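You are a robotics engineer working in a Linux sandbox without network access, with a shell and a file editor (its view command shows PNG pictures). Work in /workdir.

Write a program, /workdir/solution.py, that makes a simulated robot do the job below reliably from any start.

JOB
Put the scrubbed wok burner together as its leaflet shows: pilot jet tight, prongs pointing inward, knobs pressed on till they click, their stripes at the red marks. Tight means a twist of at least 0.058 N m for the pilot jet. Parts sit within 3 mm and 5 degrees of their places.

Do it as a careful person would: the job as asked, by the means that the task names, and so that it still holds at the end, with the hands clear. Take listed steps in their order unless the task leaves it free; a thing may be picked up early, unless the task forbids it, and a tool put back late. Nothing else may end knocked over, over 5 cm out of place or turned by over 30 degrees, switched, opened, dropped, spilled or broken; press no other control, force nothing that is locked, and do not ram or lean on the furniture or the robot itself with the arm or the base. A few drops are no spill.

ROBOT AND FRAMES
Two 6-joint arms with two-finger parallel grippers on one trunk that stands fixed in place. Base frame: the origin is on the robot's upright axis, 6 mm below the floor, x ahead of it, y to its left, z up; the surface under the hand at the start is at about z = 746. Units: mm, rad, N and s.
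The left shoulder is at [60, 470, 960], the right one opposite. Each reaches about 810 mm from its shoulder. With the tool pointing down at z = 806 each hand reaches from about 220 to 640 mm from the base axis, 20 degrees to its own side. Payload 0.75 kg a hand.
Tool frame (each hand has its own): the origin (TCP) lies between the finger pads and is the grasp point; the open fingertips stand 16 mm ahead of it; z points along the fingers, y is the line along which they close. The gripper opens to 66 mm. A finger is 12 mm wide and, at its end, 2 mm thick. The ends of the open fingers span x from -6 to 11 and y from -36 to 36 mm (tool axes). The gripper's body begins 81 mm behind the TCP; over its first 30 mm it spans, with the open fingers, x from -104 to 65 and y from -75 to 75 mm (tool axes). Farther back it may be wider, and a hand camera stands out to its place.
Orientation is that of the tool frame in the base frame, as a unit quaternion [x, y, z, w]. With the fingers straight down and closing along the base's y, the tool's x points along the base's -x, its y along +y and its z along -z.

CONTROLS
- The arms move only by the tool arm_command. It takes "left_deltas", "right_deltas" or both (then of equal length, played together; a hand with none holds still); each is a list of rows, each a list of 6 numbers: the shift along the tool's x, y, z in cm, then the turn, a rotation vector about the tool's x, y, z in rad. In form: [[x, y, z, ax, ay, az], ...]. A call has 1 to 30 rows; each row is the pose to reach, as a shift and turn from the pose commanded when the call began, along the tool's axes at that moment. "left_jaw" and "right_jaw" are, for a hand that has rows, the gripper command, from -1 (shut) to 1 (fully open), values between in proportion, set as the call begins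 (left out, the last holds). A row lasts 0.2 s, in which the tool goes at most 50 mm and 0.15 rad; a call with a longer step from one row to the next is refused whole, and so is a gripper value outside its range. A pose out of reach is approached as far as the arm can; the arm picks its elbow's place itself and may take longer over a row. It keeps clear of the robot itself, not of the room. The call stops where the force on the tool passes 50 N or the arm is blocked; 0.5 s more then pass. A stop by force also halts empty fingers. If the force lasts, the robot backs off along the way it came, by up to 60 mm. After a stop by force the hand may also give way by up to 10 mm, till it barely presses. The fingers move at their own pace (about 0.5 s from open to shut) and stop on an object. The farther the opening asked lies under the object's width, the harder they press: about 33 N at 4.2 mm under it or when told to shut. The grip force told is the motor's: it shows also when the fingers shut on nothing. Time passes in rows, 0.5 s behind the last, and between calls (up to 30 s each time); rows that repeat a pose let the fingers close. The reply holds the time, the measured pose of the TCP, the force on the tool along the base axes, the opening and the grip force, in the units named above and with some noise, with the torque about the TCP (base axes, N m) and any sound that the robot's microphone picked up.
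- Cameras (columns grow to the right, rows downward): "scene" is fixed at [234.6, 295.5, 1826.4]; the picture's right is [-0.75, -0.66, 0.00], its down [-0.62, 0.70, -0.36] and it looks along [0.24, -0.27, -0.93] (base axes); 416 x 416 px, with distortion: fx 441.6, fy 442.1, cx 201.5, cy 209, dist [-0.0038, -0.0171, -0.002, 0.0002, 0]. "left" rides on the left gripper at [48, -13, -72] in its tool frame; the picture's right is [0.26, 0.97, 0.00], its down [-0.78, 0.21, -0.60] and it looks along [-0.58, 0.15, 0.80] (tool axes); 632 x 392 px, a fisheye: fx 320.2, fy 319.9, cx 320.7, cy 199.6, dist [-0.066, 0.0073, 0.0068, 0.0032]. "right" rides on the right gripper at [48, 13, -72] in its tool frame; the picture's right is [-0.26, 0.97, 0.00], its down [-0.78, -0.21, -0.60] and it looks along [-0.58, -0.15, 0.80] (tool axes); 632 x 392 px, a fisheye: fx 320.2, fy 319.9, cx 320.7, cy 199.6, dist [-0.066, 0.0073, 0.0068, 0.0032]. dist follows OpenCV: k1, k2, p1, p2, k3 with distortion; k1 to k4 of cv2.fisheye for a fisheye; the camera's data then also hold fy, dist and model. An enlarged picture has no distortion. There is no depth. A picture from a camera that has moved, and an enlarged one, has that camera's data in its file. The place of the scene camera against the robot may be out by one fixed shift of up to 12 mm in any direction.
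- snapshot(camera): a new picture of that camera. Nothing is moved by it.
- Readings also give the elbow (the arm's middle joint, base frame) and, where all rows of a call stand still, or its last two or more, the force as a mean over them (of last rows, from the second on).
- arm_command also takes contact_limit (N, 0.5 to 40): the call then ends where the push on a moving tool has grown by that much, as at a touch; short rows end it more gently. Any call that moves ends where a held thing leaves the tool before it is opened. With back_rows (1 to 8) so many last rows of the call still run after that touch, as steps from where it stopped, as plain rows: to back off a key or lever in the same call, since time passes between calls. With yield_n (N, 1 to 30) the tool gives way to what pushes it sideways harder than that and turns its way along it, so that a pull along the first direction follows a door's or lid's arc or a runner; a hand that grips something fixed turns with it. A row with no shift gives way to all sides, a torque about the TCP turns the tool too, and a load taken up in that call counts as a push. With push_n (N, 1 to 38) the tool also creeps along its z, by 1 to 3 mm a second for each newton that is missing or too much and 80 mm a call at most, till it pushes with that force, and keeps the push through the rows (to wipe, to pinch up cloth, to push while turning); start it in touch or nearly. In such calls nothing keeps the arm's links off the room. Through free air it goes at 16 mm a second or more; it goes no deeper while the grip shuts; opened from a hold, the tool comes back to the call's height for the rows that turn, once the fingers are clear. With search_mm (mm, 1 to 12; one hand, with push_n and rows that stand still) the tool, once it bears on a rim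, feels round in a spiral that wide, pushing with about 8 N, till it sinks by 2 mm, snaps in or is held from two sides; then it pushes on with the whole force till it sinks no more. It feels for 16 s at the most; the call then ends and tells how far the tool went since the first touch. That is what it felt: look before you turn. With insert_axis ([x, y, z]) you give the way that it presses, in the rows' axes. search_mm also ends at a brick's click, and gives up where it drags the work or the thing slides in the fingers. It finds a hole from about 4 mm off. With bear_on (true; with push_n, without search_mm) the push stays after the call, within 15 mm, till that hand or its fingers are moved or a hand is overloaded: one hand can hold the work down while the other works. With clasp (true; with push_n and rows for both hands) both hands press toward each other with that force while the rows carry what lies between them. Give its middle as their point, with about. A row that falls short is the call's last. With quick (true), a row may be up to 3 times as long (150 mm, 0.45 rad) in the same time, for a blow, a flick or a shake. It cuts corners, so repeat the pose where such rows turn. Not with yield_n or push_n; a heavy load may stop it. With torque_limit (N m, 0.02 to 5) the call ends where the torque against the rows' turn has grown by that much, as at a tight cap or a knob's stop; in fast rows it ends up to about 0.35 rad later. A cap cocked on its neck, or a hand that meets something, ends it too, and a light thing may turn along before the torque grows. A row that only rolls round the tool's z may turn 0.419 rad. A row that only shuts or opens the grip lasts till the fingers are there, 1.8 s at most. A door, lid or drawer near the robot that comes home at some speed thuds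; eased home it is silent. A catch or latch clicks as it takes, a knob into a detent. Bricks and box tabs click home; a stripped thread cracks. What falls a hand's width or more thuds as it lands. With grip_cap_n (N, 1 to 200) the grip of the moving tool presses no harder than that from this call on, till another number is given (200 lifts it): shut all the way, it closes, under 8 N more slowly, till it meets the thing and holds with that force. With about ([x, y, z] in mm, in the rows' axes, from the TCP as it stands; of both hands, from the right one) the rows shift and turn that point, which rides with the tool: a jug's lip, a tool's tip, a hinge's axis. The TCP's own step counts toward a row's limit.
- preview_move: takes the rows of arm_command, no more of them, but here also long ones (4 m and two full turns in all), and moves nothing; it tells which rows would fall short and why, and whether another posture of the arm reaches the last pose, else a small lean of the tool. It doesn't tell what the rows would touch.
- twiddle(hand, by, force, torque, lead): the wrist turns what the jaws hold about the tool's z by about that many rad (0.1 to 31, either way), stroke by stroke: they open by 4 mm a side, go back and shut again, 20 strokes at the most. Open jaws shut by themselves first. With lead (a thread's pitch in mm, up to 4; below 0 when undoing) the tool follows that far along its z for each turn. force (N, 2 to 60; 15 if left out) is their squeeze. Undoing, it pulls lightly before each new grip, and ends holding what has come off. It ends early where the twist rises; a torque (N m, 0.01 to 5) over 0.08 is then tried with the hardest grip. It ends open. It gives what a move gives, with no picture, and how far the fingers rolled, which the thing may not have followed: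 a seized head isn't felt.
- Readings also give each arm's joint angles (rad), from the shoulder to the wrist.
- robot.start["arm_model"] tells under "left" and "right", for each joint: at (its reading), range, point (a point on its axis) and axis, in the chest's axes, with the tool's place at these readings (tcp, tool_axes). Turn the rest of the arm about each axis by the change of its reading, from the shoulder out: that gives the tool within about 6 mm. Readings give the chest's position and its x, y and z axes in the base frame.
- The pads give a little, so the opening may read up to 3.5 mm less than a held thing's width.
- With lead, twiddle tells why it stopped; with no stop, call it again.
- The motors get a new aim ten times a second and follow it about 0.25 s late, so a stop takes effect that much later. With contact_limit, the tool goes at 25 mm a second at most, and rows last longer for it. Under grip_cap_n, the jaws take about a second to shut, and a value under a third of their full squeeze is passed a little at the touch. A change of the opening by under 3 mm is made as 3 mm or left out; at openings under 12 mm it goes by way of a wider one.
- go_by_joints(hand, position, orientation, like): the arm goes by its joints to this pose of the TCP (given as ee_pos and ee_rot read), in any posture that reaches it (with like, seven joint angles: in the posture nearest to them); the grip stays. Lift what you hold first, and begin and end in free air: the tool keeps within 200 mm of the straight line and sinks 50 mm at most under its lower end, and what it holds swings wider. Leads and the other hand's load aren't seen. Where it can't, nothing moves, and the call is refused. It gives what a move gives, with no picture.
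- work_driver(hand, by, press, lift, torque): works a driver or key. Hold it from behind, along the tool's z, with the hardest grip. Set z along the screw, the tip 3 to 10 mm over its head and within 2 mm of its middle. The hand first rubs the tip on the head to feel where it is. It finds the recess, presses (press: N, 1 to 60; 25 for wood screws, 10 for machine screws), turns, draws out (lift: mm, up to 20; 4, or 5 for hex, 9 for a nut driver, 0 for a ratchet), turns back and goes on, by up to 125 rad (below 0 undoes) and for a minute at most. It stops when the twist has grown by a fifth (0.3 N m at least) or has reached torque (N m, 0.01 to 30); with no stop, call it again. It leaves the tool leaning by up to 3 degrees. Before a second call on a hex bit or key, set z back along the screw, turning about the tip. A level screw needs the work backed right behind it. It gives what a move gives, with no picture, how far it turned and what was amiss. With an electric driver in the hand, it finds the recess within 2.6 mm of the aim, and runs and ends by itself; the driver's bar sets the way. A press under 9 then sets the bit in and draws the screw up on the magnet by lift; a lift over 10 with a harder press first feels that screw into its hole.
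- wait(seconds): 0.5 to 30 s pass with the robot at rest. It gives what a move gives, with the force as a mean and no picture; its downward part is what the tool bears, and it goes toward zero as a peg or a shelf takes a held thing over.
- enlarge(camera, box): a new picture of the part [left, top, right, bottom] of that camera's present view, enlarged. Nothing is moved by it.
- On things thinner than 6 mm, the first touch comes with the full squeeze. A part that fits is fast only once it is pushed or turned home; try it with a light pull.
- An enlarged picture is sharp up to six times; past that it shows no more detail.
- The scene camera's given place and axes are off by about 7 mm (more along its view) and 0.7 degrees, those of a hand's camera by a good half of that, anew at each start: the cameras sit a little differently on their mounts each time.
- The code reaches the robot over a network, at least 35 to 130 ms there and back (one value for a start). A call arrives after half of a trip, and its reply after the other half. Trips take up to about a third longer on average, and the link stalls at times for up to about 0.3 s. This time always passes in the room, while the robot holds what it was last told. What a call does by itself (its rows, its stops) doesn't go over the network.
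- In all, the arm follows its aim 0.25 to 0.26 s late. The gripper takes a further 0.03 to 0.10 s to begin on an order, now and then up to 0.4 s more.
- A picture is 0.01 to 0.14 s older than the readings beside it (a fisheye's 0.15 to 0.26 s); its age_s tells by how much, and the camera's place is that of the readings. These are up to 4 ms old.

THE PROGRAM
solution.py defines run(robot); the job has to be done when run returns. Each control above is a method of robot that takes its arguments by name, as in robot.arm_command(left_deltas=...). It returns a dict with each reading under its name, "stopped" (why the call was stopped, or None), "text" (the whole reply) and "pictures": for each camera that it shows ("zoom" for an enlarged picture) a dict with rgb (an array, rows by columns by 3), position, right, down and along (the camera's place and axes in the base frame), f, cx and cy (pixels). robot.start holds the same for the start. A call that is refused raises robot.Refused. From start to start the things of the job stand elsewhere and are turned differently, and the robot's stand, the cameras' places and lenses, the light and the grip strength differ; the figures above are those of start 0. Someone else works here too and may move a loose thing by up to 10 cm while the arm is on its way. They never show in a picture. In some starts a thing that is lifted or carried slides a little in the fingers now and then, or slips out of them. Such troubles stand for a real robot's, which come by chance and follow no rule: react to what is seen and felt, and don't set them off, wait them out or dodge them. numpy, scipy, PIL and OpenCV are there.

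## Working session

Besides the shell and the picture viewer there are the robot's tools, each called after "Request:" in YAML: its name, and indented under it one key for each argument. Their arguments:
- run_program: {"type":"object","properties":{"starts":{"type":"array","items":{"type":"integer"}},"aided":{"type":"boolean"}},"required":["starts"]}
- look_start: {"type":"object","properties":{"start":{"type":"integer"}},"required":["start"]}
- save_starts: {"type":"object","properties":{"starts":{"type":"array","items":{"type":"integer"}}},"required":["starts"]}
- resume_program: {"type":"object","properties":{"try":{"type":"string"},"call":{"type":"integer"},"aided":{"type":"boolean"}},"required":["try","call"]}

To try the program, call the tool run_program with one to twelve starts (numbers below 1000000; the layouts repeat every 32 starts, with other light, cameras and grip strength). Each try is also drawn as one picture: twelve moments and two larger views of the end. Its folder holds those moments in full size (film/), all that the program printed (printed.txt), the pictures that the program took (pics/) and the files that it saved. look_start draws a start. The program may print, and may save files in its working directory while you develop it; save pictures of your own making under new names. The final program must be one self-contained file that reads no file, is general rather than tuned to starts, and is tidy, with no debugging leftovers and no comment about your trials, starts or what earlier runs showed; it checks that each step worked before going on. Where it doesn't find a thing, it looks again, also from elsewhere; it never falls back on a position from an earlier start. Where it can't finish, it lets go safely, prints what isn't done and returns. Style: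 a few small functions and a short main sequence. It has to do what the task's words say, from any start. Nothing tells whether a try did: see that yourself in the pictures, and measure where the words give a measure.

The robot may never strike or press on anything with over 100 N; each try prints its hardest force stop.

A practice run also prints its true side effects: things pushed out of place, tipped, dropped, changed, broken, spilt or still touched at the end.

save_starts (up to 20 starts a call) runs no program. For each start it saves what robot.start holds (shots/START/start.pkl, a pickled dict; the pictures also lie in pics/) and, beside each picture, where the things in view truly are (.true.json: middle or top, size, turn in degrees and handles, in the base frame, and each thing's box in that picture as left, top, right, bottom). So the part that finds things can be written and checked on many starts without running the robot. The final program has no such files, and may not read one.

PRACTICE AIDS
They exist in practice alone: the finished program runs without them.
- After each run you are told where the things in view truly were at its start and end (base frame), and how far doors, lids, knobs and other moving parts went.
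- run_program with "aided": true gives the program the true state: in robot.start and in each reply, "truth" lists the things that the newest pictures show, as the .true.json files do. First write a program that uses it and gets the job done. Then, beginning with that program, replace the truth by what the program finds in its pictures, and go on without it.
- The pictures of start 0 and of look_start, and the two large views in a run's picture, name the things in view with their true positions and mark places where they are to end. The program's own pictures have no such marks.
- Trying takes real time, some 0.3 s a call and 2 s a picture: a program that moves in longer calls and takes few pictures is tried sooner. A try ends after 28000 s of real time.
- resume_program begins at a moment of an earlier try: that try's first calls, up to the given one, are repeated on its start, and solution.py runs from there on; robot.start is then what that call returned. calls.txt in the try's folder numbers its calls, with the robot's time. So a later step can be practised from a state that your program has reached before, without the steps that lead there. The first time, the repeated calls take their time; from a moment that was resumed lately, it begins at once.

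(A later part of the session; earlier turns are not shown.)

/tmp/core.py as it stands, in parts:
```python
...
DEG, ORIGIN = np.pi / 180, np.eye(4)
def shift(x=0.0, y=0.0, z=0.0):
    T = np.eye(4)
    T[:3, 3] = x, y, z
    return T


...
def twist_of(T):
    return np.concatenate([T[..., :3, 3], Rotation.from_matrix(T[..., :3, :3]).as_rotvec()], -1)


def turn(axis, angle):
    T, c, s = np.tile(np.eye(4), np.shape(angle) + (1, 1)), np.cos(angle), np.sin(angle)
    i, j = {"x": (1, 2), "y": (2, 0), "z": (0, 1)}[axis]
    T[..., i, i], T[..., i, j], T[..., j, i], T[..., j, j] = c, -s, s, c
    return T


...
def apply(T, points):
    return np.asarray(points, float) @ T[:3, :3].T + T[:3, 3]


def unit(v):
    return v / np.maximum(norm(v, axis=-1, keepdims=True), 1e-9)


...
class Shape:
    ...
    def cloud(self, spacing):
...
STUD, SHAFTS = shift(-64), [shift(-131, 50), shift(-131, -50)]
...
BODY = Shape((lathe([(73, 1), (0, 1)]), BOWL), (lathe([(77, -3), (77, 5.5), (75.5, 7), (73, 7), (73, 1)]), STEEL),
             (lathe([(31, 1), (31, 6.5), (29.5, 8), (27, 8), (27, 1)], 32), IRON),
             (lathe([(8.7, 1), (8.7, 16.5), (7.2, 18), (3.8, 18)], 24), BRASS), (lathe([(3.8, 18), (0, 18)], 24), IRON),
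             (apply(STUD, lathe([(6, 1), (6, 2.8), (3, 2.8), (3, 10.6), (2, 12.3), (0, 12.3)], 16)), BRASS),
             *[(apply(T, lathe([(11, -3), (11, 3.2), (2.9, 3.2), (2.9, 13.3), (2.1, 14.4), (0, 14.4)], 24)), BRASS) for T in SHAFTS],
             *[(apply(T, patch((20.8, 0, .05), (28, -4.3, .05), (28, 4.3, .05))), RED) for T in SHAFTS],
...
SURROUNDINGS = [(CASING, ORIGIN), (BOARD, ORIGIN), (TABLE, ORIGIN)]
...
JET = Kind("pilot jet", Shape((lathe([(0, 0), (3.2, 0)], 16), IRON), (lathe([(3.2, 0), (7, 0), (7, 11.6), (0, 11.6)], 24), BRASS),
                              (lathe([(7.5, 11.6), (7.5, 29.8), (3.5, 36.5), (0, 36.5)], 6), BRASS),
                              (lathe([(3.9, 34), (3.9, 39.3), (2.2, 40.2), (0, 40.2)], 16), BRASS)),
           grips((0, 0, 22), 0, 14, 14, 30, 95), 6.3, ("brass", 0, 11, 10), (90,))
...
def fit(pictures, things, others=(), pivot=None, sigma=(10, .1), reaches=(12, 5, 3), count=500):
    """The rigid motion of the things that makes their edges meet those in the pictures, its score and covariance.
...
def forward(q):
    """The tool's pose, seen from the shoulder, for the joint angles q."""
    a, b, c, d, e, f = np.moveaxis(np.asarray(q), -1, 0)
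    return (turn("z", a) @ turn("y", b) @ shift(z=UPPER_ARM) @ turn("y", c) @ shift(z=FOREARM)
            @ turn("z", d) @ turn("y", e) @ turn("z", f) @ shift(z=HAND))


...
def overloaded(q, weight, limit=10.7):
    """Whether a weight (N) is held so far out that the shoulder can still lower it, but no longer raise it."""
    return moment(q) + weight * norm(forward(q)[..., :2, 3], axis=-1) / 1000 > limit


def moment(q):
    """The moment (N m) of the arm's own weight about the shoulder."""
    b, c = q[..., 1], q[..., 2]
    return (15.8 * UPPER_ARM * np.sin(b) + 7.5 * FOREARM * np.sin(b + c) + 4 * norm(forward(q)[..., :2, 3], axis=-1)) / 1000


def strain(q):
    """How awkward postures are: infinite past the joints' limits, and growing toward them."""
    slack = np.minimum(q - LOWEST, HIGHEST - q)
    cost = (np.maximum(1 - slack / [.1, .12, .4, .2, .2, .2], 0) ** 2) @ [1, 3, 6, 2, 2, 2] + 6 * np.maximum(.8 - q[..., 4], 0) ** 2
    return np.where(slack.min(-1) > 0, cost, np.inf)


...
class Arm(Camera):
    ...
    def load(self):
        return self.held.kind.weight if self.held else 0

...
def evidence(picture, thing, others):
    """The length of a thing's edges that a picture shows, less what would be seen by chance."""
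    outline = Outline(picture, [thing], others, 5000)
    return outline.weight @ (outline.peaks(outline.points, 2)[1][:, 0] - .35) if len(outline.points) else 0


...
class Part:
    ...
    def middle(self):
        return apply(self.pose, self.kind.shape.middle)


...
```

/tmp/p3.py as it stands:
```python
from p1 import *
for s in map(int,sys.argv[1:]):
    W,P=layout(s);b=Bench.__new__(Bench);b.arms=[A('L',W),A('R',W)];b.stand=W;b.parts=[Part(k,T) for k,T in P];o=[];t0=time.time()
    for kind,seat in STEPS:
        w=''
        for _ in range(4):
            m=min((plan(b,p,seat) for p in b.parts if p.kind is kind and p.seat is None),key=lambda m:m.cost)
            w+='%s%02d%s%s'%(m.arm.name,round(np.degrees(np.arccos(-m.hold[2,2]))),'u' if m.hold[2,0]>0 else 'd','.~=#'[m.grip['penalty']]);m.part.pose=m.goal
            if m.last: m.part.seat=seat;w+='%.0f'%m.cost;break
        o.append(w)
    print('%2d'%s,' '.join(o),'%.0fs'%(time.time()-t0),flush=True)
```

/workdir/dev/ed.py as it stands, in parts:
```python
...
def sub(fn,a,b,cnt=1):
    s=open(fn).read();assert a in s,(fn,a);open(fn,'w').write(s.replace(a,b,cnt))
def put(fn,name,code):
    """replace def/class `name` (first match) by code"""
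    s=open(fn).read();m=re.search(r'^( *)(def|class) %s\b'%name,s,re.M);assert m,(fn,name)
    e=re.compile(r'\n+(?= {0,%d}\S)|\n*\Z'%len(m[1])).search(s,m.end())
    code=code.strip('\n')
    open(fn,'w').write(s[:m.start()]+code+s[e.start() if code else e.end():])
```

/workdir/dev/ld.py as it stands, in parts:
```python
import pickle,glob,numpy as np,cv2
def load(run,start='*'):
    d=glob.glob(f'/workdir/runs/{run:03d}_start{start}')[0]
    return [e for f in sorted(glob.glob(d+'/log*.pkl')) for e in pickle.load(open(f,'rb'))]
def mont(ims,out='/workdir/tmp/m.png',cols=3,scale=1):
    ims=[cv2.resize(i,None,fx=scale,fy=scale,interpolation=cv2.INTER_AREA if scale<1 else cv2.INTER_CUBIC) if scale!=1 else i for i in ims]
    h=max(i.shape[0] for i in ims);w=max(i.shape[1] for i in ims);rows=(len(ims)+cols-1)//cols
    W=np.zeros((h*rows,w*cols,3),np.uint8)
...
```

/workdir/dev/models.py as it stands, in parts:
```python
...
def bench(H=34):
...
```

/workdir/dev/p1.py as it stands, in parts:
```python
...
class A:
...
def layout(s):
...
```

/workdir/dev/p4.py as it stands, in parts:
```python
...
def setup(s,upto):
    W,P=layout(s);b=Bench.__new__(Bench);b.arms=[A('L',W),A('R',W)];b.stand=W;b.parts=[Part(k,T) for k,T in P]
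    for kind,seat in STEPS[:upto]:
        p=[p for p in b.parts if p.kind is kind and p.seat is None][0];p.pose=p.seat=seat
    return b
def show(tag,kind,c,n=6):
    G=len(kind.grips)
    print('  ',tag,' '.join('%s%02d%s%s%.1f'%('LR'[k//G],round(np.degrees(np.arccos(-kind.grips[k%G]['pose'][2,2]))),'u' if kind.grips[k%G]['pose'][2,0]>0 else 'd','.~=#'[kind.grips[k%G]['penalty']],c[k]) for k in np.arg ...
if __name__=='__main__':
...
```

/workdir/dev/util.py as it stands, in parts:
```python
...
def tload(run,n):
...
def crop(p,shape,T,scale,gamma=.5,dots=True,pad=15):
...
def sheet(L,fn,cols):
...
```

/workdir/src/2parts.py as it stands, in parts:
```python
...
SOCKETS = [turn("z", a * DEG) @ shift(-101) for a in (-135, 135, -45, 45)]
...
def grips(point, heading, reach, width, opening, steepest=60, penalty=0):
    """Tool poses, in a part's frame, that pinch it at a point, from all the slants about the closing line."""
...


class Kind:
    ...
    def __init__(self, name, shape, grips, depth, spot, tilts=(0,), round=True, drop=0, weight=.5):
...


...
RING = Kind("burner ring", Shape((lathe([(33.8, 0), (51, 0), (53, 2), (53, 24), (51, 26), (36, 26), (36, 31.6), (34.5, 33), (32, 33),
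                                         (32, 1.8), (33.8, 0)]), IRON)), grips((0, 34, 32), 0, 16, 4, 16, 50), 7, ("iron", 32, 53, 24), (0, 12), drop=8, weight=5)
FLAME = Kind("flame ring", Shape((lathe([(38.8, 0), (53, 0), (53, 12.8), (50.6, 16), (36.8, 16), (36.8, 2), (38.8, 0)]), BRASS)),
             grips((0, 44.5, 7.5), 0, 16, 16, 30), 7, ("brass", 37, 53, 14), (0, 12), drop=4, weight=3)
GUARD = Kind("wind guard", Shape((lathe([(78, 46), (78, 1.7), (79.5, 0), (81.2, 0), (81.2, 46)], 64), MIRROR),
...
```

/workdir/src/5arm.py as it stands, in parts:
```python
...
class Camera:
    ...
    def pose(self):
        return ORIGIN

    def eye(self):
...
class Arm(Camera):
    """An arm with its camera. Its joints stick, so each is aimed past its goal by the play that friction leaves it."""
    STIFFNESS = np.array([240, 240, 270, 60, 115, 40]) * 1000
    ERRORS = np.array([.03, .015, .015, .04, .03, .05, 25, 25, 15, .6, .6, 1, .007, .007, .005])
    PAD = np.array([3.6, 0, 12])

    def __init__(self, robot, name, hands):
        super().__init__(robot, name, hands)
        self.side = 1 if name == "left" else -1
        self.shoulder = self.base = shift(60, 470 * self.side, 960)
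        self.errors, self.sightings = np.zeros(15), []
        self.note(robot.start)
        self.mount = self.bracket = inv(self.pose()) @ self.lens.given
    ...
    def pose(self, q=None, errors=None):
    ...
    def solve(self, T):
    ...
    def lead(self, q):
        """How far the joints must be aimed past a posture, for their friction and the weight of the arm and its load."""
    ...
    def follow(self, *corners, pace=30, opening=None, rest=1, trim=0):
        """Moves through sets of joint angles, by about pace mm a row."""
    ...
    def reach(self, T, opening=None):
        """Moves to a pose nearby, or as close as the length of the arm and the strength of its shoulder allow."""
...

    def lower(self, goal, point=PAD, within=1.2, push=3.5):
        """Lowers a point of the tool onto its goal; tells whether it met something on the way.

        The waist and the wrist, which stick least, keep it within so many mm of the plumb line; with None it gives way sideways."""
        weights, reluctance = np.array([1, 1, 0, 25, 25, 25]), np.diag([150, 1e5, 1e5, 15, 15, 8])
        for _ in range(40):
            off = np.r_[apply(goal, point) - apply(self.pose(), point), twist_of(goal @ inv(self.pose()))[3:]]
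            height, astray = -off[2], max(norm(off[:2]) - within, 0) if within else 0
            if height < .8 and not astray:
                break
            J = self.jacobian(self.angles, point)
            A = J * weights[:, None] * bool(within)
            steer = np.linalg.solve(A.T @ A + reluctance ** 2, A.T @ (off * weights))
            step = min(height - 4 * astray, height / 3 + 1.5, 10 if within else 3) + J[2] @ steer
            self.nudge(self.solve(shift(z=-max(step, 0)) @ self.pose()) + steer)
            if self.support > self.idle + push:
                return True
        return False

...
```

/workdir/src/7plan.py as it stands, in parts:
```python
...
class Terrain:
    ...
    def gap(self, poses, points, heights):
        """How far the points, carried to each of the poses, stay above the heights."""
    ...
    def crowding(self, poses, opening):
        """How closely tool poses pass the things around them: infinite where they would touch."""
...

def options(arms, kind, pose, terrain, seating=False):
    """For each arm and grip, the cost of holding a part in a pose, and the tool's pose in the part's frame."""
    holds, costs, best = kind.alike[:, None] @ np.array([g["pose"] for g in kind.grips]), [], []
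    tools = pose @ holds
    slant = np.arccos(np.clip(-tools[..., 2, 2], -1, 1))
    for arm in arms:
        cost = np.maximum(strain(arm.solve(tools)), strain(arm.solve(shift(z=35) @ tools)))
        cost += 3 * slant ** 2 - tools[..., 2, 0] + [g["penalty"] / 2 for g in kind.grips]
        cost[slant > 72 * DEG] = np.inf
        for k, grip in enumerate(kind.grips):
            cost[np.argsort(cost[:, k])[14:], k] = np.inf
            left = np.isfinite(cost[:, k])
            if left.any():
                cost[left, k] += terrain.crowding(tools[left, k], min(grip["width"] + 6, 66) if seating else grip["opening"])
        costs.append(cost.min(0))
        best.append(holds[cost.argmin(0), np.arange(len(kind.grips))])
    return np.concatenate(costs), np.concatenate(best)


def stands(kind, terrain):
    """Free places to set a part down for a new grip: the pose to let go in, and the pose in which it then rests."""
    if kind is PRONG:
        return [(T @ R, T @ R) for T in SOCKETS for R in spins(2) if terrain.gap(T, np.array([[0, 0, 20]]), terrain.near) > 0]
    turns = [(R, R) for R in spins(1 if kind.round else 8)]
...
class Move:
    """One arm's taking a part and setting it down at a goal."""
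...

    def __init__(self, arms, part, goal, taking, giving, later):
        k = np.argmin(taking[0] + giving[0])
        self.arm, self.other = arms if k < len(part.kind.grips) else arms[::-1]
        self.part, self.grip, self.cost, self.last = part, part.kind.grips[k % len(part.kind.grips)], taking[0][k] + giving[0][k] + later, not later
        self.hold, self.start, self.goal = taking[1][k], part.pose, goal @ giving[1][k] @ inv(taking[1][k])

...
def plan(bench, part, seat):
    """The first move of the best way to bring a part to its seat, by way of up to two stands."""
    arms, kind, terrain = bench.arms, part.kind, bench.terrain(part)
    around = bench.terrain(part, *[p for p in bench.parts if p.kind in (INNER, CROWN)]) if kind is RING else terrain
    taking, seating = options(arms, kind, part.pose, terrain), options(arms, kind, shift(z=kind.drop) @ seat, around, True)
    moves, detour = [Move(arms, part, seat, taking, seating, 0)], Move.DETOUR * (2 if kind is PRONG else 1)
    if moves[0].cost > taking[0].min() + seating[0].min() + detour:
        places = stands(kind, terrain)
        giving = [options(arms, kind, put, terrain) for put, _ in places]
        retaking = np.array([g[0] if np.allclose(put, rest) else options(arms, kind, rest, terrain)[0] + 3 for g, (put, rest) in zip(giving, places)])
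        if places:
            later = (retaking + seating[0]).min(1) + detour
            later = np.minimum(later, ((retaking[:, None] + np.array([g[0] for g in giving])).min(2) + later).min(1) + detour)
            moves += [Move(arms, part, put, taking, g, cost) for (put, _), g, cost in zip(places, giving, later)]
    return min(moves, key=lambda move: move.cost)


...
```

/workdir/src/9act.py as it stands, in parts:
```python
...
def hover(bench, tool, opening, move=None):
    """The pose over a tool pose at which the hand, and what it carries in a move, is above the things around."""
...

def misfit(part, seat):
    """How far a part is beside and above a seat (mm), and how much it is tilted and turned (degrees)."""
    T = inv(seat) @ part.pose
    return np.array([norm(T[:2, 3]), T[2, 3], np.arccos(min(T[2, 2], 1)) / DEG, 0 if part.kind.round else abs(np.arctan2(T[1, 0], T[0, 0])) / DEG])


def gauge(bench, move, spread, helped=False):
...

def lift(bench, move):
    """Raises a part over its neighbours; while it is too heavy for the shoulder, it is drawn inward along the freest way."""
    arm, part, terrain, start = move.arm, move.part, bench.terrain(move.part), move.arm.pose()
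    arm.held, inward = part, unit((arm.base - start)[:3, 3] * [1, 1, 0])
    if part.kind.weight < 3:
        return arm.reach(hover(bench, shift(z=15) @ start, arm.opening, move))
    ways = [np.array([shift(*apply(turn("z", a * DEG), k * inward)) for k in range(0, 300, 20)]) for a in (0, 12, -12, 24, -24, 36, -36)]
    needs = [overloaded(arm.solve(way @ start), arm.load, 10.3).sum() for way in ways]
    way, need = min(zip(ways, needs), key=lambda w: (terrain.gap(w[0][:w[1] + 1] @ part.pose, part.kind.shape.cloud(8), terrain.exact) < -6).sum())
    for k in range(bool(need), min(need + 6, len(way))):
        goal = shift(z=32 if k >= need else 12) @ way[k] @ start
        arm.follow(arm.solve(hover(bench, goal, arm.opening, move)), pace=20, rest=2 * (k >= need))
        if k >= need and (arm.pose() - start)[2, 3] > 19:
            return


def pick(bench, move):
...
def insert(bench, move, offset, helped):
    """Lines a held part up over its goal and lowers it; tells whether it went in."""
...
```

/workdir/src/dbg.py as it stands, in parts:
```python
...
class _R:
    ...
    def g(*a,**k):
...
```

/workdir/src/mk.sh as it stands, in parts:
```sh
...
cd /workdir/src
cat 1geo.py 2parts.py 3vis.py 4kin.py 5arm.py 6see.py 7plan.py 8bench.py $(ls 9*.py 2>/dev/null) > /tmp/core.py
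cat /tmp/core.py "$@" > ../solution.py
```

```bash
cd /workdir && cat dev/p1.py dev/s3.py; ls start0/pics; ls runs/032_start1 | head -30; cat runs/032_start1/printed.txt | tail -30
```

```text
import sys;sys.path.insert(0,"/tmp")
from core import *
import json,time,sys
np.set_printoptions(suppress=True,linewidth=200,precision=1)
class A:
    def __init__(s,n,W): s.name=n;s.base=W@shift(60,470 if n=='L' else -470,960)
    def solve(s,T): return backward(inv(s.base)@T)
def layout(s):
    seen={}
    for c in ['scene','left','right']:
        for th in json.load(open(f'/workdir/shots/{s}/pics/000_{c}.true.json'))['things']: seen[(th['name'],tuple(th['centre']))]=th
    b=[t for t in seen.values() if 'body' in t['name']][0]
    W=inv(shift(*b['centre'][:2],b['foot_top_z'][0]+45)@turn('z',(b['yaw']+90)*DEG)@shift(17.5));P=[]
    for k in (JET,INNER,CROWN,RING,FLAME,GUARD,KNOB):
        for t in seen.values():
            if t['name']==k.name:
                T=shift(*t['centre'])@turn('z',(t['yaw']+90)*DEG)@turn('y',np.pi/2*(k is JET))@shift(*-k.shape.middle);P.append([k,W@T])
    return W,P+[[PRONG,T] for T in HOLDERS]
SEATS=[(JET,STUD@shift(z=10)),(INNER,shift(z=1)),(CROWN,shift(z=34)),(RING,shift(z=1)),(FLAME,shift(z=31)),(GUARD,ORIGIN)]+[(PRONG,T) for T in SOCKETS]+[(KNOB,T@shift(z=3)) for T in SHAFTS]
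if __name__=='__main__':
  for s in range(32):
    W,P=layout(s);arms=[A('L',W),A('R',W)];done=[];o=[];t0=time.time()
    for kind,seat in SEATS:
        best=(np.inf,);bp=(np.inf,);bk=(np.inf,)
        for p in P:
            if p[0] is not kind or any(p is d for d in done): continue
            ter=Terrain([(k.shape,T) for k,T in P if T is not p[1]])
            for a in arms:
                c1,_=options(a,kind,p[1]@kind.alike,ter);c2,_=options(a,kind,seat@kind.alike,ter)
                f=lambda c:(c.min(),a.name,c.argmin(),p)
                best=min(best,f(c1+c2),key=lambda x:x[0]);bp=min(bp,f(c2),key=lambda x:x[0]);bk=min(bk,f(c1),key=lambda x:x[0])
            last=p
        def d(b):
            if len(b)==1: return 'XXXX'
            g=kind.grips[b[2]];return '%s%02d%s%s%.0f'%(b[1],round(np.degrees(np.arccos(-g['pose'][2,2]))),'u' if g['pose'][2,0]>0 else 'd','.~=#'[g['penalty']],b[0])
        o.append('%-7s'%d(best) if len(best)>1 else '['+d(bk)+'>'+d(bp)+']')
        p=best[3] if len(best)>1 else last;p[1]=seat;done.append(p)
    print('%2d'%s,' '.join(o),flush=True)
  print(time.time()-t0)
from util import *
for d in sorted(glob.glob('/workdir/runs/%s*'%sys.argv[1])):
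    S=pickle.load(open(d+'/sends.pkl','rb'));last={};R={}
    for s in S:
        p=last.get(s['arm']);last[s['arm']]=s
        if p is None: continue
        dq=s['q'][1]-p['q'][1]
        if abs(dq)<.02: continue
        R.setdefault((s['arm'][0],'up' if dq<0 else 'dn',s['load']),[]).append((moment(s['q']),norm(forward(s['q'])[:2,3]),1000*(s['q']-s['aim'])[1],-1000*s['lead'][1]))
    print(d[-8:],' '.join('%s%s%g:%s'%(*k,np.percentile(np.array(v)[:,2]-np.array(v)[:,3],[10,50,90]).round().astype(int)) for k,v in sorted(R.items()) if k[2] in(0,5)))
000_left.json
000_left.png
000_right.json
000_right.png
000_scene.json
000_scene.png
calls.txt
film
film.png
k0056.pkl
k0231.pkl
k0277.pkl
k0316.pkl
k0336.pkl
k0363.pkl
k0391.pkl
log.txt
o0013.jpg
o0014.jpg
o0015.jpg
o0016.jpg
o0017.jpg
o0018.jpg
o0019.jpg
o0022.jpg
o0059.jpg
o0062.jpg
o0073.jpg
o0084.jpg
o0085.jpg
o0088.jpg
o0098.jpg
o0103.jpg
o0114.jpg
o0117.jpg
o0236.jpg
CUT
real 889 s {'go_by_joints': 5, 'arm_command': 727, 'enlarge': 28, 'snapshot': 47}
```

View /workdir/start0/pics/000_scene.png

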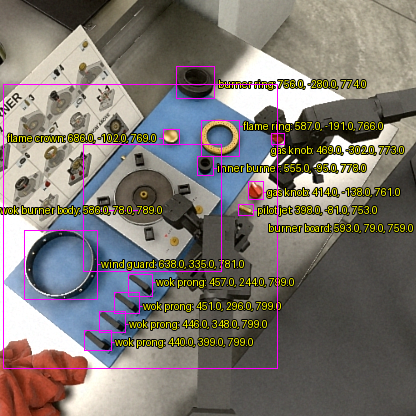

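```bash
cd /workdir/dev && export OMP_NUM_THREADS=1 && for s in 0 1 10 13 16 19 21 22 4 5; do echo "== $s: $(grep -c 'was stopped' ../runs/033_start$s/log.txt) stops, $(grep -c 'HOLD.*lifted' ../runs/033_start$s/log.txt) lifts"; done; cat > s4.py <<'E'
from util import *
for run in sys.argv[1:]:
  d=sorted(glob.glob('/workdir/runs/%s*'%run))[0];k=0;pn=0
  for s in pickle.load(open(d+'/sends.pkl','rb')):
    if 'lift' in s['by']:
        if s['n']>pn+2: k+=1;print()
        pn=s['n']
        if k<=4: print('[%d r%.0f z%.0f q%.3f M%.1f lag%d/%d]'%(s['n'],norm(forward(s['q'])[:2,3]),s['pose'][2,3],s['q'][1],moment(s['q'])+5*norm(forward(s['q'])[:2,3])/1000,*((s['q']-s['aim'])*1000)[1:3]),end=' ')
  print()
E
python s4.py 033_start0 033_start21 033_start16 033_start4
```

```text
== 0: 0 stops, 5 lifts
== 1: 0 stops, 5 lifts
== 10: 2 stops, 4 lifts
== 13: 1 stops, 5 lifts
== 16: 2 stops, 5 lifts
== 19: 2 stops, 5 lifts
== 21: 1 stops, 3 lifts
== 22: 1 stops, 4 lifts
== 4: 1 stops, 4 lifts
== 5: 2 stops, 5 lifts

[74 r672 z-19 q1.217 M12.7 lag74/3] [75 r653 z-20 q1.138 M12.3 lag73/2] [76 r632 z-20 q1.069 M11.8 lag72/3] [77 r611 z-20 q1.007 M11.4 lag69/5] [78 r591 z-21 q0.952 M11.0 lag70/4] [79 r574 z-11 q0.883 M10.6 lag52/0] [80 r554 z8 q0.792 M10.1 lag52/4] 
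[119 r529 z-5 q1.124 M11.2 lag60/-12] [120 r508 z-6 q1.042 M10.7 lag50/6] [121 r488 z-6 q0.980 M10.3 lag50/1] [122 r470 z13 q0.887 M9.9 lag50/-1] 
[153 r537 z9 q1.044 M11.1 lag50/0] [154 r519 z8 q0.982 M10.7 lag52/-3] [155 r502 z7 q0.924 M10.3 lag50/-5] [156 r482 z16 q0.849 M9.8 lag48/-2] 
[187 r440 z-6 q1.123 M10.3 lag52/-3] [188 r420 z13 q1.017 M9.9 lag49/1] 


[74 r544 z-12 q1.148 M11.3 lag70/2] [75 r522 z-12 q1.076 M10.9 lag65/12] [76 r502 z-12 q1.018 M10.5 lag67/7] [77 r480 z-12 q0.972 M10.1 lag115/-3] [78 r461 z-12 q0.925 M9.7 lag119/-8] [79 r439 z-12 q0.874 M9.3 lag117/-1] [80 r420 z-12 q0.831 M8.9 lag121/-5] [81 r399 z-11 q0.787 M8.5 lag121/0] [82 r377 z-12 q0.748 M8.1 lag125/0] 
[145 r369 z12 q0.895 M8.9 lag51/8] 
[190 r360 z3 q0.792 M8.4 lag40/20] 

[71 r598 z-9 q1.121 M11.7 lag68/8] [72 r577 z-9 q1.056 M11.3 lag66/10] [73 r557 z-9 q1.004 M10.9 lag70/2] [74 r536 z-10 q0.949 M10.5 lag67/7] [75 r513 z-10 q0.903 M10.1 lag109/4] [76 r492 z-10 q0.858 M9.7 lag111/4] [77 r471 z-10 q0.815 M9.3 lag111/8] [78 r451 z-11 q0.778 M8.9 lag117/1] [79 r430 z-13 q0.743 M8.5 lag122/6] [81 r411 z-15 q0.715 M8.2 lag26/11] 
[112 r435 z9 q0.809 M9.2 lag51/18] 
[143 r441 z13 q0.870 M9.5 lag48/19] 
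[176 r439 z13 q1.069 M10.2 lag52/6] 



[100 r618 z-8 q1.166 M12.1 lag68/3] [101 r602 z-8 q1.102 M11.7 lag74/2] [102 r586 z-8 q1.043 M11.4 lag73/8] [103 r570 z-8 q0.993 M11.1 lag71/5] [104 r557 z-3 q0.937 M10.7 lag54/6] [105 r543 z-6 q0.900 M10.4 lag54/8] [106 r528 z14 q0.816 M10.0 lag51/11] 
[137 r497 z-16 q1.156 M10.9 lag56/-1] [138 r478 z-14 q1.086 M10.5 lag49/2] [139 r456 z3 q0.990 M10.0 lag50/8] 
[170 r465 z-6 q1.204 M10.7 lag57/-4] [171 r444 z-6 q1.124 M10.3 lag50/3] [172 r424 z15 q1.016 M9.9 lag43/9] 
[216 r448 z0 q1.061 M10.2 lag56/-2] 
```

```bash
cd /workdir && cp -r src tmp/src_bak3
cat > /tmp/e.py <<'E'
import sys;sys.path.insert(0,'/workdir/dev')
from ed import *
sub('5arm.py','''    def lower(self''','''    def heave(self, T):
        """Moves to a pose with the shoulder pulling upward at its best; aimed higher than it can follow, it would only jam."""
        q, lag = self.solve(T), (self.angles - self.aim)[1]
        q[1] -= .03 * (lag < self.BEST_PULL - .003)
        self.way[1] = -1
        self.follow(q, pace=20, trim=-(self.BEST_PULL + self.lead(q)) * np.eye(6)[1])

    def lower(self''')
sub('5arm.py','''    PAD = np.array([3.6, 0, 12])''','''    PAD, BEST_PULL = np.array([3.6, 0, 12]), .057''')
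put('9act.py','lift','''
def lift(bench, move):
    """Raises a part over its neighbours; while it is too heavy for the shoulder, it is drawn inward along the freest way."""
    arm, part, terrain, start = move.arm, move.part, bench.terrain(move.part), move.arm.pose()
    arm.held, inward = part, unit((arm.base - start)[:3, 3] * [1, 1, 0])
    if part.kind.weight < 3 or part.middle()[2] > 0 or not overloaded(arm.angles, arm.load, 8.5):
        return arm.reach(hover(bench, shift(z=15) @ start, arm.opening, move))

    def bumps(way):
        way = way[:1 + overloaded(arm.solve(way @ start), arm.load, 10.2).sum()]
        return (terrain.gap(way @ part.pose, part.kind.shape.cloud(8), terrain.near) < -6).sum()
    ways = [np.array([shift(*apply(turn("z", a * DEG), k * inward)) for k in range(0, 300, 20)]) for a in (0, 12, -12, 24, -24, 36, -36)]
    for step in min(ways, key=bumps):
        if (height := (arm.pose() - start)[2, 3]) < 22:
            arm.heave(shift(z=height) @ step @ start)
''')
put('9act.py','misfit','''
def misfit(part, seat):
    """How far a part is beside and above a seat (mm), and how much it is tilted and turned (degrees)."""
    T, off = inv(seat) @ part.pose, (part.pose - seat)[:3, 3]
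    return np.array([norm(off[:2]), off[2], np.arccos(min(T[2, 2], 1)) / DEG, 0 if part.kind.round else abs(np.arctan2(T[1, 0], T[0, 0])) / DEG])
''')
sub('2parts.py','''IRON)), grips((0, 34, 32), 0, 16, 4, 16, 50), 7, ("iron", 32, 53, 24), (0, 12), drop=8, weight=5)''','''IRON)),
            grips((0, 42, 34.5), 0, -3, 22, 36, 35) + grips((0, 34, 29), 0, 16, 4, 16, 50, 40), 7, ("iron", 32, 53, 24), (0, 12), drop=13, weight=5)''')
sub('2parts.py','grips((0, 44.5, 7.5), 0, 16, 16, 30), 7, ("brass", 37, 53, 14), (0, 12), drop=4','grips((0, 44.5, 17), 0, 4, 16, 32), 7, ("brass", 37, 53, 14), (0, 12), drop=5')
put('7plan.py','options','''
def options(arms, kind, pose, terrain, seating=False):
    """For each arm and grip, the cost of holding a part in a pose, and the tool's pose in the part's frame.

    A ring that is let go over its seat may lean, as far as to touch down with its edge."""
    leans = np.unique(np.linspace(-1, 1, 5) * seating * kind.drop / kind.shape.radius)
    turns = (kind.alike[:, None] @ turn("y", leans)).reshape(-1, 1, 4, 4)
    holds, costs, best = turns @ np.array([g["pose"] for g in kind.grips]), [], []
    tools = pose @ holds
    slant = np.arccos(np.clip(-tools[..., 2, 2], -1, 1))
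    for arm in arms:
        cost = np.maximum(strain(arm.solve(tools)), strain(arm.solve(shift(z=35) @ tools)))
        cost += 3 * slant ** 2 - tools[..., 2, 0] + 4 * abs(turns[..., 2, 0]) + [g["penalty"] / 2 for g in kind.grips]
        cost[slant > 72 * DEG] = np.inf
        for k, grip in enumerate(kind.grips):
            cost[np.argsort(cost[:, k])[14 * len(leans):], k] = np.inf
            left = np.isfinite(cost[:, k])
            if left.any():
                cost[left, k] += terrain.crowding(tools[left, k], min(grip["width"] + 4, 66) if seating else grip["opening"])
        costs.append(cost.min(0))
        best.append(holds[cost.argmin(0), np.arange(len(kind.grips))])
    return np.concatenate(costs), np.concatenate(best)
''')
sub('7plan.py','def __init__(self, arms, part, goal, taking','def __init__(self, arms, part, goal, rest, taking')
sub('7plan.py','self.hold, self.start, self.goal = taking[1][k], part.pose, goal @ giving[1][k] @ inv(taking[1][k])','self.hold, self.start, self.goal, self.rest = taking[1][k], part.pose, goal @ giving[1][k] @ inv(taking[1][k]), rest')
sub('7plan.py','Move(arms, part, seat, taking','Move(arms, part, seat, seat, taking')
sub('7plan.py','[Move(arms, part, put, taking, g, cost) for (put, _), g, cost in','[Move(arms, part, *place, taking, g, cost) for place, g, cost in')
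E
python /tmp/e.py && src/mk.sh && cd dev && sed -i 's/b.stand=W;/b.stand=W;b.board=ORIGIN;/' p3.py p4.py && sed -i "s/'.~=#'\[m.grip\['penalty'\]\]/'.~=#'[min(3,m.grip['penalty'])]/; s/m.part.pose=m.goal/m.part.pose=m.rest;w+='\/%d\/'%round(np.degrees(np.arccos(min(1,m.goal[2,2])))) if kind.drop else ''/" p3.py && sed -i "s/\[kind.grips\[k%G\]\['penalty'\]\]/[min(3,kind.grips[k%G]['penalty'])]/" p4.py && cat > p5.py <<'E'
from p1 import *
for s in range(32):
    W,P=layout(s);arms=[A('L',W),A('R',W)]
    print(s,'yaw %.0f'%np.degrees(twist_of(W)[5]),'far sockets',[round(min(norm((T-x.base)[:2,3]) for x in arms)) for T in SOCKETS[:2]],'centre',[round(norm(x.base[:2,3])) for x in arms],'shoulder z %.0f'%arms[0].base[2,3], end=' | ' if s%2==0 else '\n')
E
export OMP_NUM_THREADS=1; python p5.py; (python p3.py $(seq 0 15) > /tmp/a.txt & python p3.py $(seq 16 31) > /tmp/b.txt; wait); cat /tmp/a.txt /tmp/b.txt
```

```text
0 yaw -6 far sockets [682, 770] centre [669, 773] shoulder z 157 | 1 yaw 2 far sockets [700, 703] centre [685, 696] shoulder z 158
2 yaw 4 far sockets [724, 687] centre [708, 680] shoulder z 157 | 3 yaw 6 far sockets [722, 674] centre [704, 671] shoulder z 162
4 yaw 2 far sockets [677, 708] centre [660, 706] shoulder z 170 | 5 yaw -2 far sockets [663, 704] centre [654, 695] shoulder z 170
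6 yaw 6 far sockets [742, 763] centre [712, 762] shoulder z 157 | 7 yaw -5 far sockets [681, 743] centre [673, 726] shoulder z 163
8 yaw -3 far sockets [730, 770] centre [716, 752] shoulder z 172 | 9 yaw 7 far sockets [750, 742] centre [721, 740] shoulder z 154
10 yaw 5 far sockets [672, 742] centre [643, 748] shoulder z 171 | 11 yaw 4 far sockets [738, 661] centre [726, 651] shoulder z 160
12 yaw 3 far sockets [663, 721] centre [641, 723] shoulder z 161 | 13 yaw -3 far sockets [720, 760] centre [707, 743] shoulder z 159
14 yaw -5 far sockets [659, 747] centre [646, 753] shoulder z 165 | 15 yaw 1 far sockets [695, 736] centre [676, 729] shoulder z 162
16 yaw 0 far sockets [705, 722] centre [691, 711] shoulder z 162 | 17 yaw -3 far sockets [678, 762] centre [662, 751] shoulder z 170
18 yaw 4 far sockets [729, 658] centre [717, 649] shoulder z 157 | 19 yaw 4 far sockets [702, 705] centre [682, 703] shoulder z 165
20 yaw -3 far sockets [679, 701] centre [673, 687] shoulder z 171 | 21 yaw 0 far sockets [707, 686] centre [698, 674] shoulder z 162
22 yaw -6 far sockets [652, 718] centre [649, 703] shoulder z 169 | 23 yaw 1 far sockets [681, 714] centre [665, 709] shoulder z 159
24 yaw -3 far sockets [621, 705] centre [604, 748] shoulder z 172 | 25 yaw 4 far sockets [704, 698] centre [686, 695] shoulder z 154
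26 yaw -2 far sockets [665, 743] centre [649, 736] shoulder z 159 | 27 yaw 3 far sockets [789, 715] centre [825, 690] shoulder z 171
28 yaw -3 far sockets [697, 765] centre [682, 751] shoulder z 169 | 29 yaw -6 far sockets [629, 713] centre [612, 788] shoulder z 172
30 yaw -3 far sockets [729, 784] centre [713, 766] shoulder z 160 | 31 yaw -3 far sockets [775, 704] centre [773, 676] shoulder z 173
 0 R65u.4 R15u.L30u.1 R45d.L30u.1 R40u#/0/L30u./0/1 R10u./0/L25u./0/2 L20u.0 L35d=5 L50d~12 L05d.0 L30d=5 R10u.L10u.-0 R30u.1 23s
 1 R50u.4 R40u.2 R35u.2 R35u./0/1 R35u./0/3 L25u.0 L40d=6 L10d.R45u=6 L10d.1 L35d=5 R10u.L10u.-0 R05u.-0 21s
 2 L95d.inf R35u.1 R35u.1 R30u./0/1 R30u./0/3 L30u.1 L45u=7 L15d.R45u=6 L15d.1 L40d=7 R10u.L10u.-0 R05u.0 17s
 3 L95d.inf R30u.1 R30u.1 R30u./0/1 R25u./0/3 L30u.1 L45u=7 L15d.R35d=6 L15d.1 L40d=6 R30u.2 R05u.-0 9s
 4 R50u.4 R40u.2 R35u.3 R30u./7/2 R35u./3/3 L15u.-0 L30d=5 L45d~10 L05d.0 L25d=4 R10u.L05u.-0 R05u.0 22s
 5 R45u.4 R35u.2 R35u.1 R35u./0/1 R35u./0/3 L10u.-0 L30d=5 L45d~8 L00d.0 L30d=5 R10u.L10u.-0 R00d.0 20s
 6 R65u.4 R10u.L45u.2 R40u.L40u.2 R25u./0/L25u./14/2 R10u./0/L40u./0/4 L35u.1 L50u=9 L70d.inf L20d.2 L40d=6 R10u.L10u.-0 R35u.1 16s
 7 R60u.6 R10u.L30u.1 R20u.L30u.1 R40u#/0/43 R40u./3/4 L20u.0 L35d=5 L50d~12 L05d.0 L35d=5 R10u.L10u.-0 R10u.0 24s
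 8 R95u.L50u.4 R10u.L50u.4 R40u.L40u.2 R40u#/7/44 R45u./5/6 L30u.2 L45u=7 L70d.inf L15d.2 L45d=8 R10u.L10u.-0 R10u.R20u.0 29s
 9 R95u.L50u.4 R55u.6 R20u.L40u.4 R35u./14/3 R45u./3/5 L35u.1 L50u=11 L20d.R55u=11 L20d.2 L40d=7 R10u.L10u.-0 R10u.R25u.0 31s
10 R60u.4 R10u.L25u.0 R10u.L25u.0 R20u./0/L20u./0/0 R10u./0/L20u./0/2 L10u.-0 L30d=5 L40u~4 L00d.0 L20d=3 R10u.L10u.-0 R10u.L10u.-0 29s
11 R70u.6 R25u.0 R25u.0 R20u./0/0 R20u./0/2 L35u.3 L50u=8 L20d.R30d=5 L20d.2 L45d=8 R15u.1 R05u.-0 7s
12 R65u.5 R10u.L20u.0 R15u.L25u.0 R35u./7/2 R40u./3/4 L10u.-0 L30d=5 L45u~5 L00d.0 L20d=4 R10u.L10u.-0 R20u.0 22s
13 R50u.4 R10u.L45u.3 R35u.L40u.2 R35u./14/4 R45u./5/6 L30u.1 L45u=7 L15d.R55u=11 L15d.1 L40d=7 R10u.L10u.-0 R20u.0 21s
14 R65u.5 L35u.3 R40u.L25u.0 R25u./0/L20u./0/0 R10u./0/L20u./0/2 L10u.-0 L25d=5 L45d~7 L00d.0 L25d=4 R10u.L10u.-0 R25u.0 22s
15 R95u.R55u.4 R10u.L30u.1 R20u.L30u.1 R30u./14/3 R40u./5/5 L20u.0 L35d=6 L05d.R50u=7 L10d.1 L30d=5 R10u.L10u.-0 R15u.1 24s
16 R50u.4 R45u.3 R40u.2 R25u./14/2 R40u./0/4 L25u.0 L40d=6 L10d.R45u=5 L10d.1 L35d=6 R10u.L10u.-0 R10u.-0 22s
17 L50u.4 R10u.L30u.1 R40u.L30u.1 R25u./0/L25u./0/0 R10u./0/L25u./0/2 L15u.-0 L30d=5 L50d~10 L05d.0 L30d=5 R10u.L10u.-0 R25u.0 23s
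18 L70u.5 R25u.0 R25u.0 R20u./0/0 R20u./0/2 L35u.1 L45u=7 L15d.R30d=5 L20d.2 L45d=7 R20u.0 R05u.2 12s
19 R70u.6 R40u.2 R40u.2 R30u./7/1 R35u./0/3 L25u.0 L45u=6 L10d.R45d=8 L10d.1 L35d=5 R10u.L10u.-0 R20u.1 20s
20 L95d.inf R35u.1 R35u.1 R25u./7/1 R30u./0/3 L20u.0 L30d=5 L50d~11 L05d.0 L35d=6 R30u.1 R00d.0 8s
21 R70u.6 R30u.1 R30u.1 R30u./0/1 R25u./3/3 L30u.1 L40d=7 L10d.R35d=5 L15d.1 L40d=6 R10u.L10u.-0 R05u.0 21s
22 R50u.4 R40u.3 R35u.3 R30u./7/1 R35u./0/3 L10u.-0 L25d=4 L45d~7 L00d.0 L30d=6 R10u.L10u.-0 R05u.0 20s
23 L50u.4 R45u.2 R40u.2 R25u./14/2 R35u./3/4 L15u.0 L35d=5 L50d~11 L05d.0 L30d=5 R10u.L10u.-0 R10u.0 21s
24 R50u.4 L30u.3 R35u.L15u.-0 R30u./0/L10u./0/-0 R10u./0/L05u./0/2 L10u.-0 L15d=3 L35d~5 L00d.0 L15d=3 R10u.L10u.-0 R25u.0 24s
25 R70u.5 R40u.2 R35u.2 R35u./0/1 R35u./0/3 L25u.0 L45u=6 L10d.R45u=7 L10d.1 L35d=5 R10u.L10u.-0 R15u.-0 23s
26 R95d.R55u.4 R10u.L25u.0 L60d.inf R35u./14/3 R10u./0/L20u./0/2 L10u.-0 L30d=5 L45d~7 L00d.0 L25d=4 R10u.L10u.-0 R20u.0 26s
27 R90u.R50u.4 R35u.1 R35u.1 R35u./0/5 R30u./3/3 L60d.inf L70d.inf L70d.inf L50d.7 L70d.inf R20u.0 R05u.0 13s
28 R50u.6 R10u.L35u.1 R40u.L35u.1 R35u./0/L30u./0/1 R10u./0/L30u./0/3 L25u.0 L35d=6 L05d.R55u=11 L10d.1 L35d=5 R10u.L10u.-0 R05u.R20u.0 28s
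29 L70u.5 R20u.L15u.-0 R30u.L15u.-0 R45u#/0/L10u./0/-0 R10u./0/L10u./0/2 L10u.-0 L20d=3 L35d~5 L00d.0 L15d=3 R10u.L10u.-0 R10u.L10u.-0 28s
30 R55u.5 R10u.L50u.4 R25u.L40u.2 R35u./0/L25u./14/2 R10u./0/L40u./0/4 L35u.1 L45u=7 L70d.inf L20d.2 L40d=7 R10u.L10u.-0 R25u.0 20s
31 R65u.6 R30u.1 R40u.6 R30u./0/1 R25u./3/3 L55d.11 R45u=R55d~13 L30d.R40d=7 L35d.4 L70d.inf R15u.-0 R10u.-0 6s
```

```bash
cd /workdir/dev && export OMP_NUM_THREADS=1 && cat > j1.py <<'E'
from util import *
import os
L=[]
for d in sorted(glob.glob('/workdir/runs/032*')):
    run=os.path.basename(d);out=[];t0=time.time()
    for f in sorted(glob.glob(d+'/t*.pkl')):
        x=pickle.load(open(f,'rb'))
        if 'tr' not in x: continue
        p,x=tload(run,int(f[-8:-4]));ot=[(BODY,ORIGIN),*SURROUNDINGS];R=[]
        for a in range(0,60,15):
            T=STUD@shift(z=4.5)@turn('z',a*DEG)
            M,sc,_=fit([p],[(JET.shape,T)],ot,sigma=(.7,.7,1.5,.01,.01,.15),reaches=(6,4,3));T=M@T
            R.append((evidence(p,(JET.shape,T),ot),np.degrees(twist_of(T)[5])%60,T[2,3],T))
        e,a,z,T=max(R,key=lambda r:r[0]);e2=max([r[0] for r in R if abs((r[1]-a+30)%60-30)>12],default=0)
        out.append('%02d/%02d z%.1f %.2f'%(a,x['tr']['yaw']%60,z,e2/e))
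        if len(out) in(3,4): L.append(crop(p,JET.shape,T,3,.7))
    print(run,' | '.join(out),'%.0f'%(time.time()-t0))
sheet(L,'/workdir/tmp/a.png',6)
E
python j1.py
```

```text
032_start0 11/26 z6.7 0.89 | 17/53 z5.9 0.60 | 46/21 z5.3 0.99 | 17/52 z5.4 0.53 | 09/29 z6.4 0.93 | 18/58 z5.2 0.62 | 10/30 z6.1 0.93 | 18/56 z5.0 0.53 | 56/29 z5.0 0.92 | 17/56 z4.3 0.58 | 10/29 z5.0 0.99 | 17/55 z4.0 0.52 | 56/31 z4.0 0.83 | 55/27 z4.0 0.95 | 50/27 z3.8 0.97 | 52/27 z3.8 0.96 | 52/27 z3.6 0.96 2
032_start1 22/55 z5.8 0.97 | 14/22 z6.2 0.93 | 13/48 z5.7 0.59 | 14/22 z6.3 0.78 | 13/47 z5.7 0.51 | 00/25 z5.0 0.57 | 21/52 z4.6 0.93 | 55/22 z4.2 0.98 | 13/47 z5.0 0.66 | 15/22 z5.2 0.92 | 12/45 z4.4 0.66 | 16/22 z4.7 0.96 | 52/13 z4.1 0.98 | 49/13 z4.0 0.95 | 52/13 z3.8 0.94 | 50/13 z3.8 0.89 | 53/13 z4.0 0.92 2
032_start13 48/19 z5.7 0.98 | 16/49 z5.5 0.50 | 55/26 z5.3 0.97 | 19/54 z5.1 0.79 | 00/26 z5.1 0.92 | 16/53 z4.7 0.82 | 50/25 z4.3 0.91 | 15/53 z4.3 0.75 | 55/25 z3.8 0.90 | 16/53 z3.8 0.67 | 58/28 z3.7 0.83 | 12/57 z4.5 0.95 | 05/33 z4.0 0.64 | 50/19 z4.0 1.00 | 53/19 z3.6 0.92 | 48/19 z4.1 0.99 | 54/19 z4.0 0.96 2
032_start21 11/49 z5.4 0.00 | 47/18 z5.2 0.59 | 14/44 z5.0 0.61 | 19/13 z5.4 0.91 | 12/41 z4.8 0.51 | 19/07 z4.9 0.94 | 11/39 z4.2 0.68 | 19/07 z4.5 0.87 | 12/37 z3.9 0.75 | 19/07 z4.0 0.94 | 12/38 z3.4 0.69 | 19/06 z3.7 0.91 | 23/50 z2.8 0.00 | 19/50 z2.8 0.00 | 19/50 z3.1 0.00 | 19/50 z3.0 0.00 | 19/50 z2.8 0.00 2
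032_start5 17/54 z5.9 0.56 | 12/17 z6.4 0.95 | 10/40 z6.0 0.00 | 50/16 z5.2 0.99 | 04/40 z5.1 1.00 | 24/17 z5.6 0.92 | 05/39 z4.4 0.94 | 53/17 z5.4 1.00 | 04/33 z4.6 0.66 | 51/06 z4.8 0.99 | 03/32 z4.5 0.65 | 29/08 z4.1 0.94 | 17/53 z3.9 0.54 | 18/53 z3.9 0.00 | 17/53 z3.9 0.58 | 19/53 z3.7 0.64 | 17/53 z4.0 0.00 3
032_start9 41/02 z5.3 0.81 0
```

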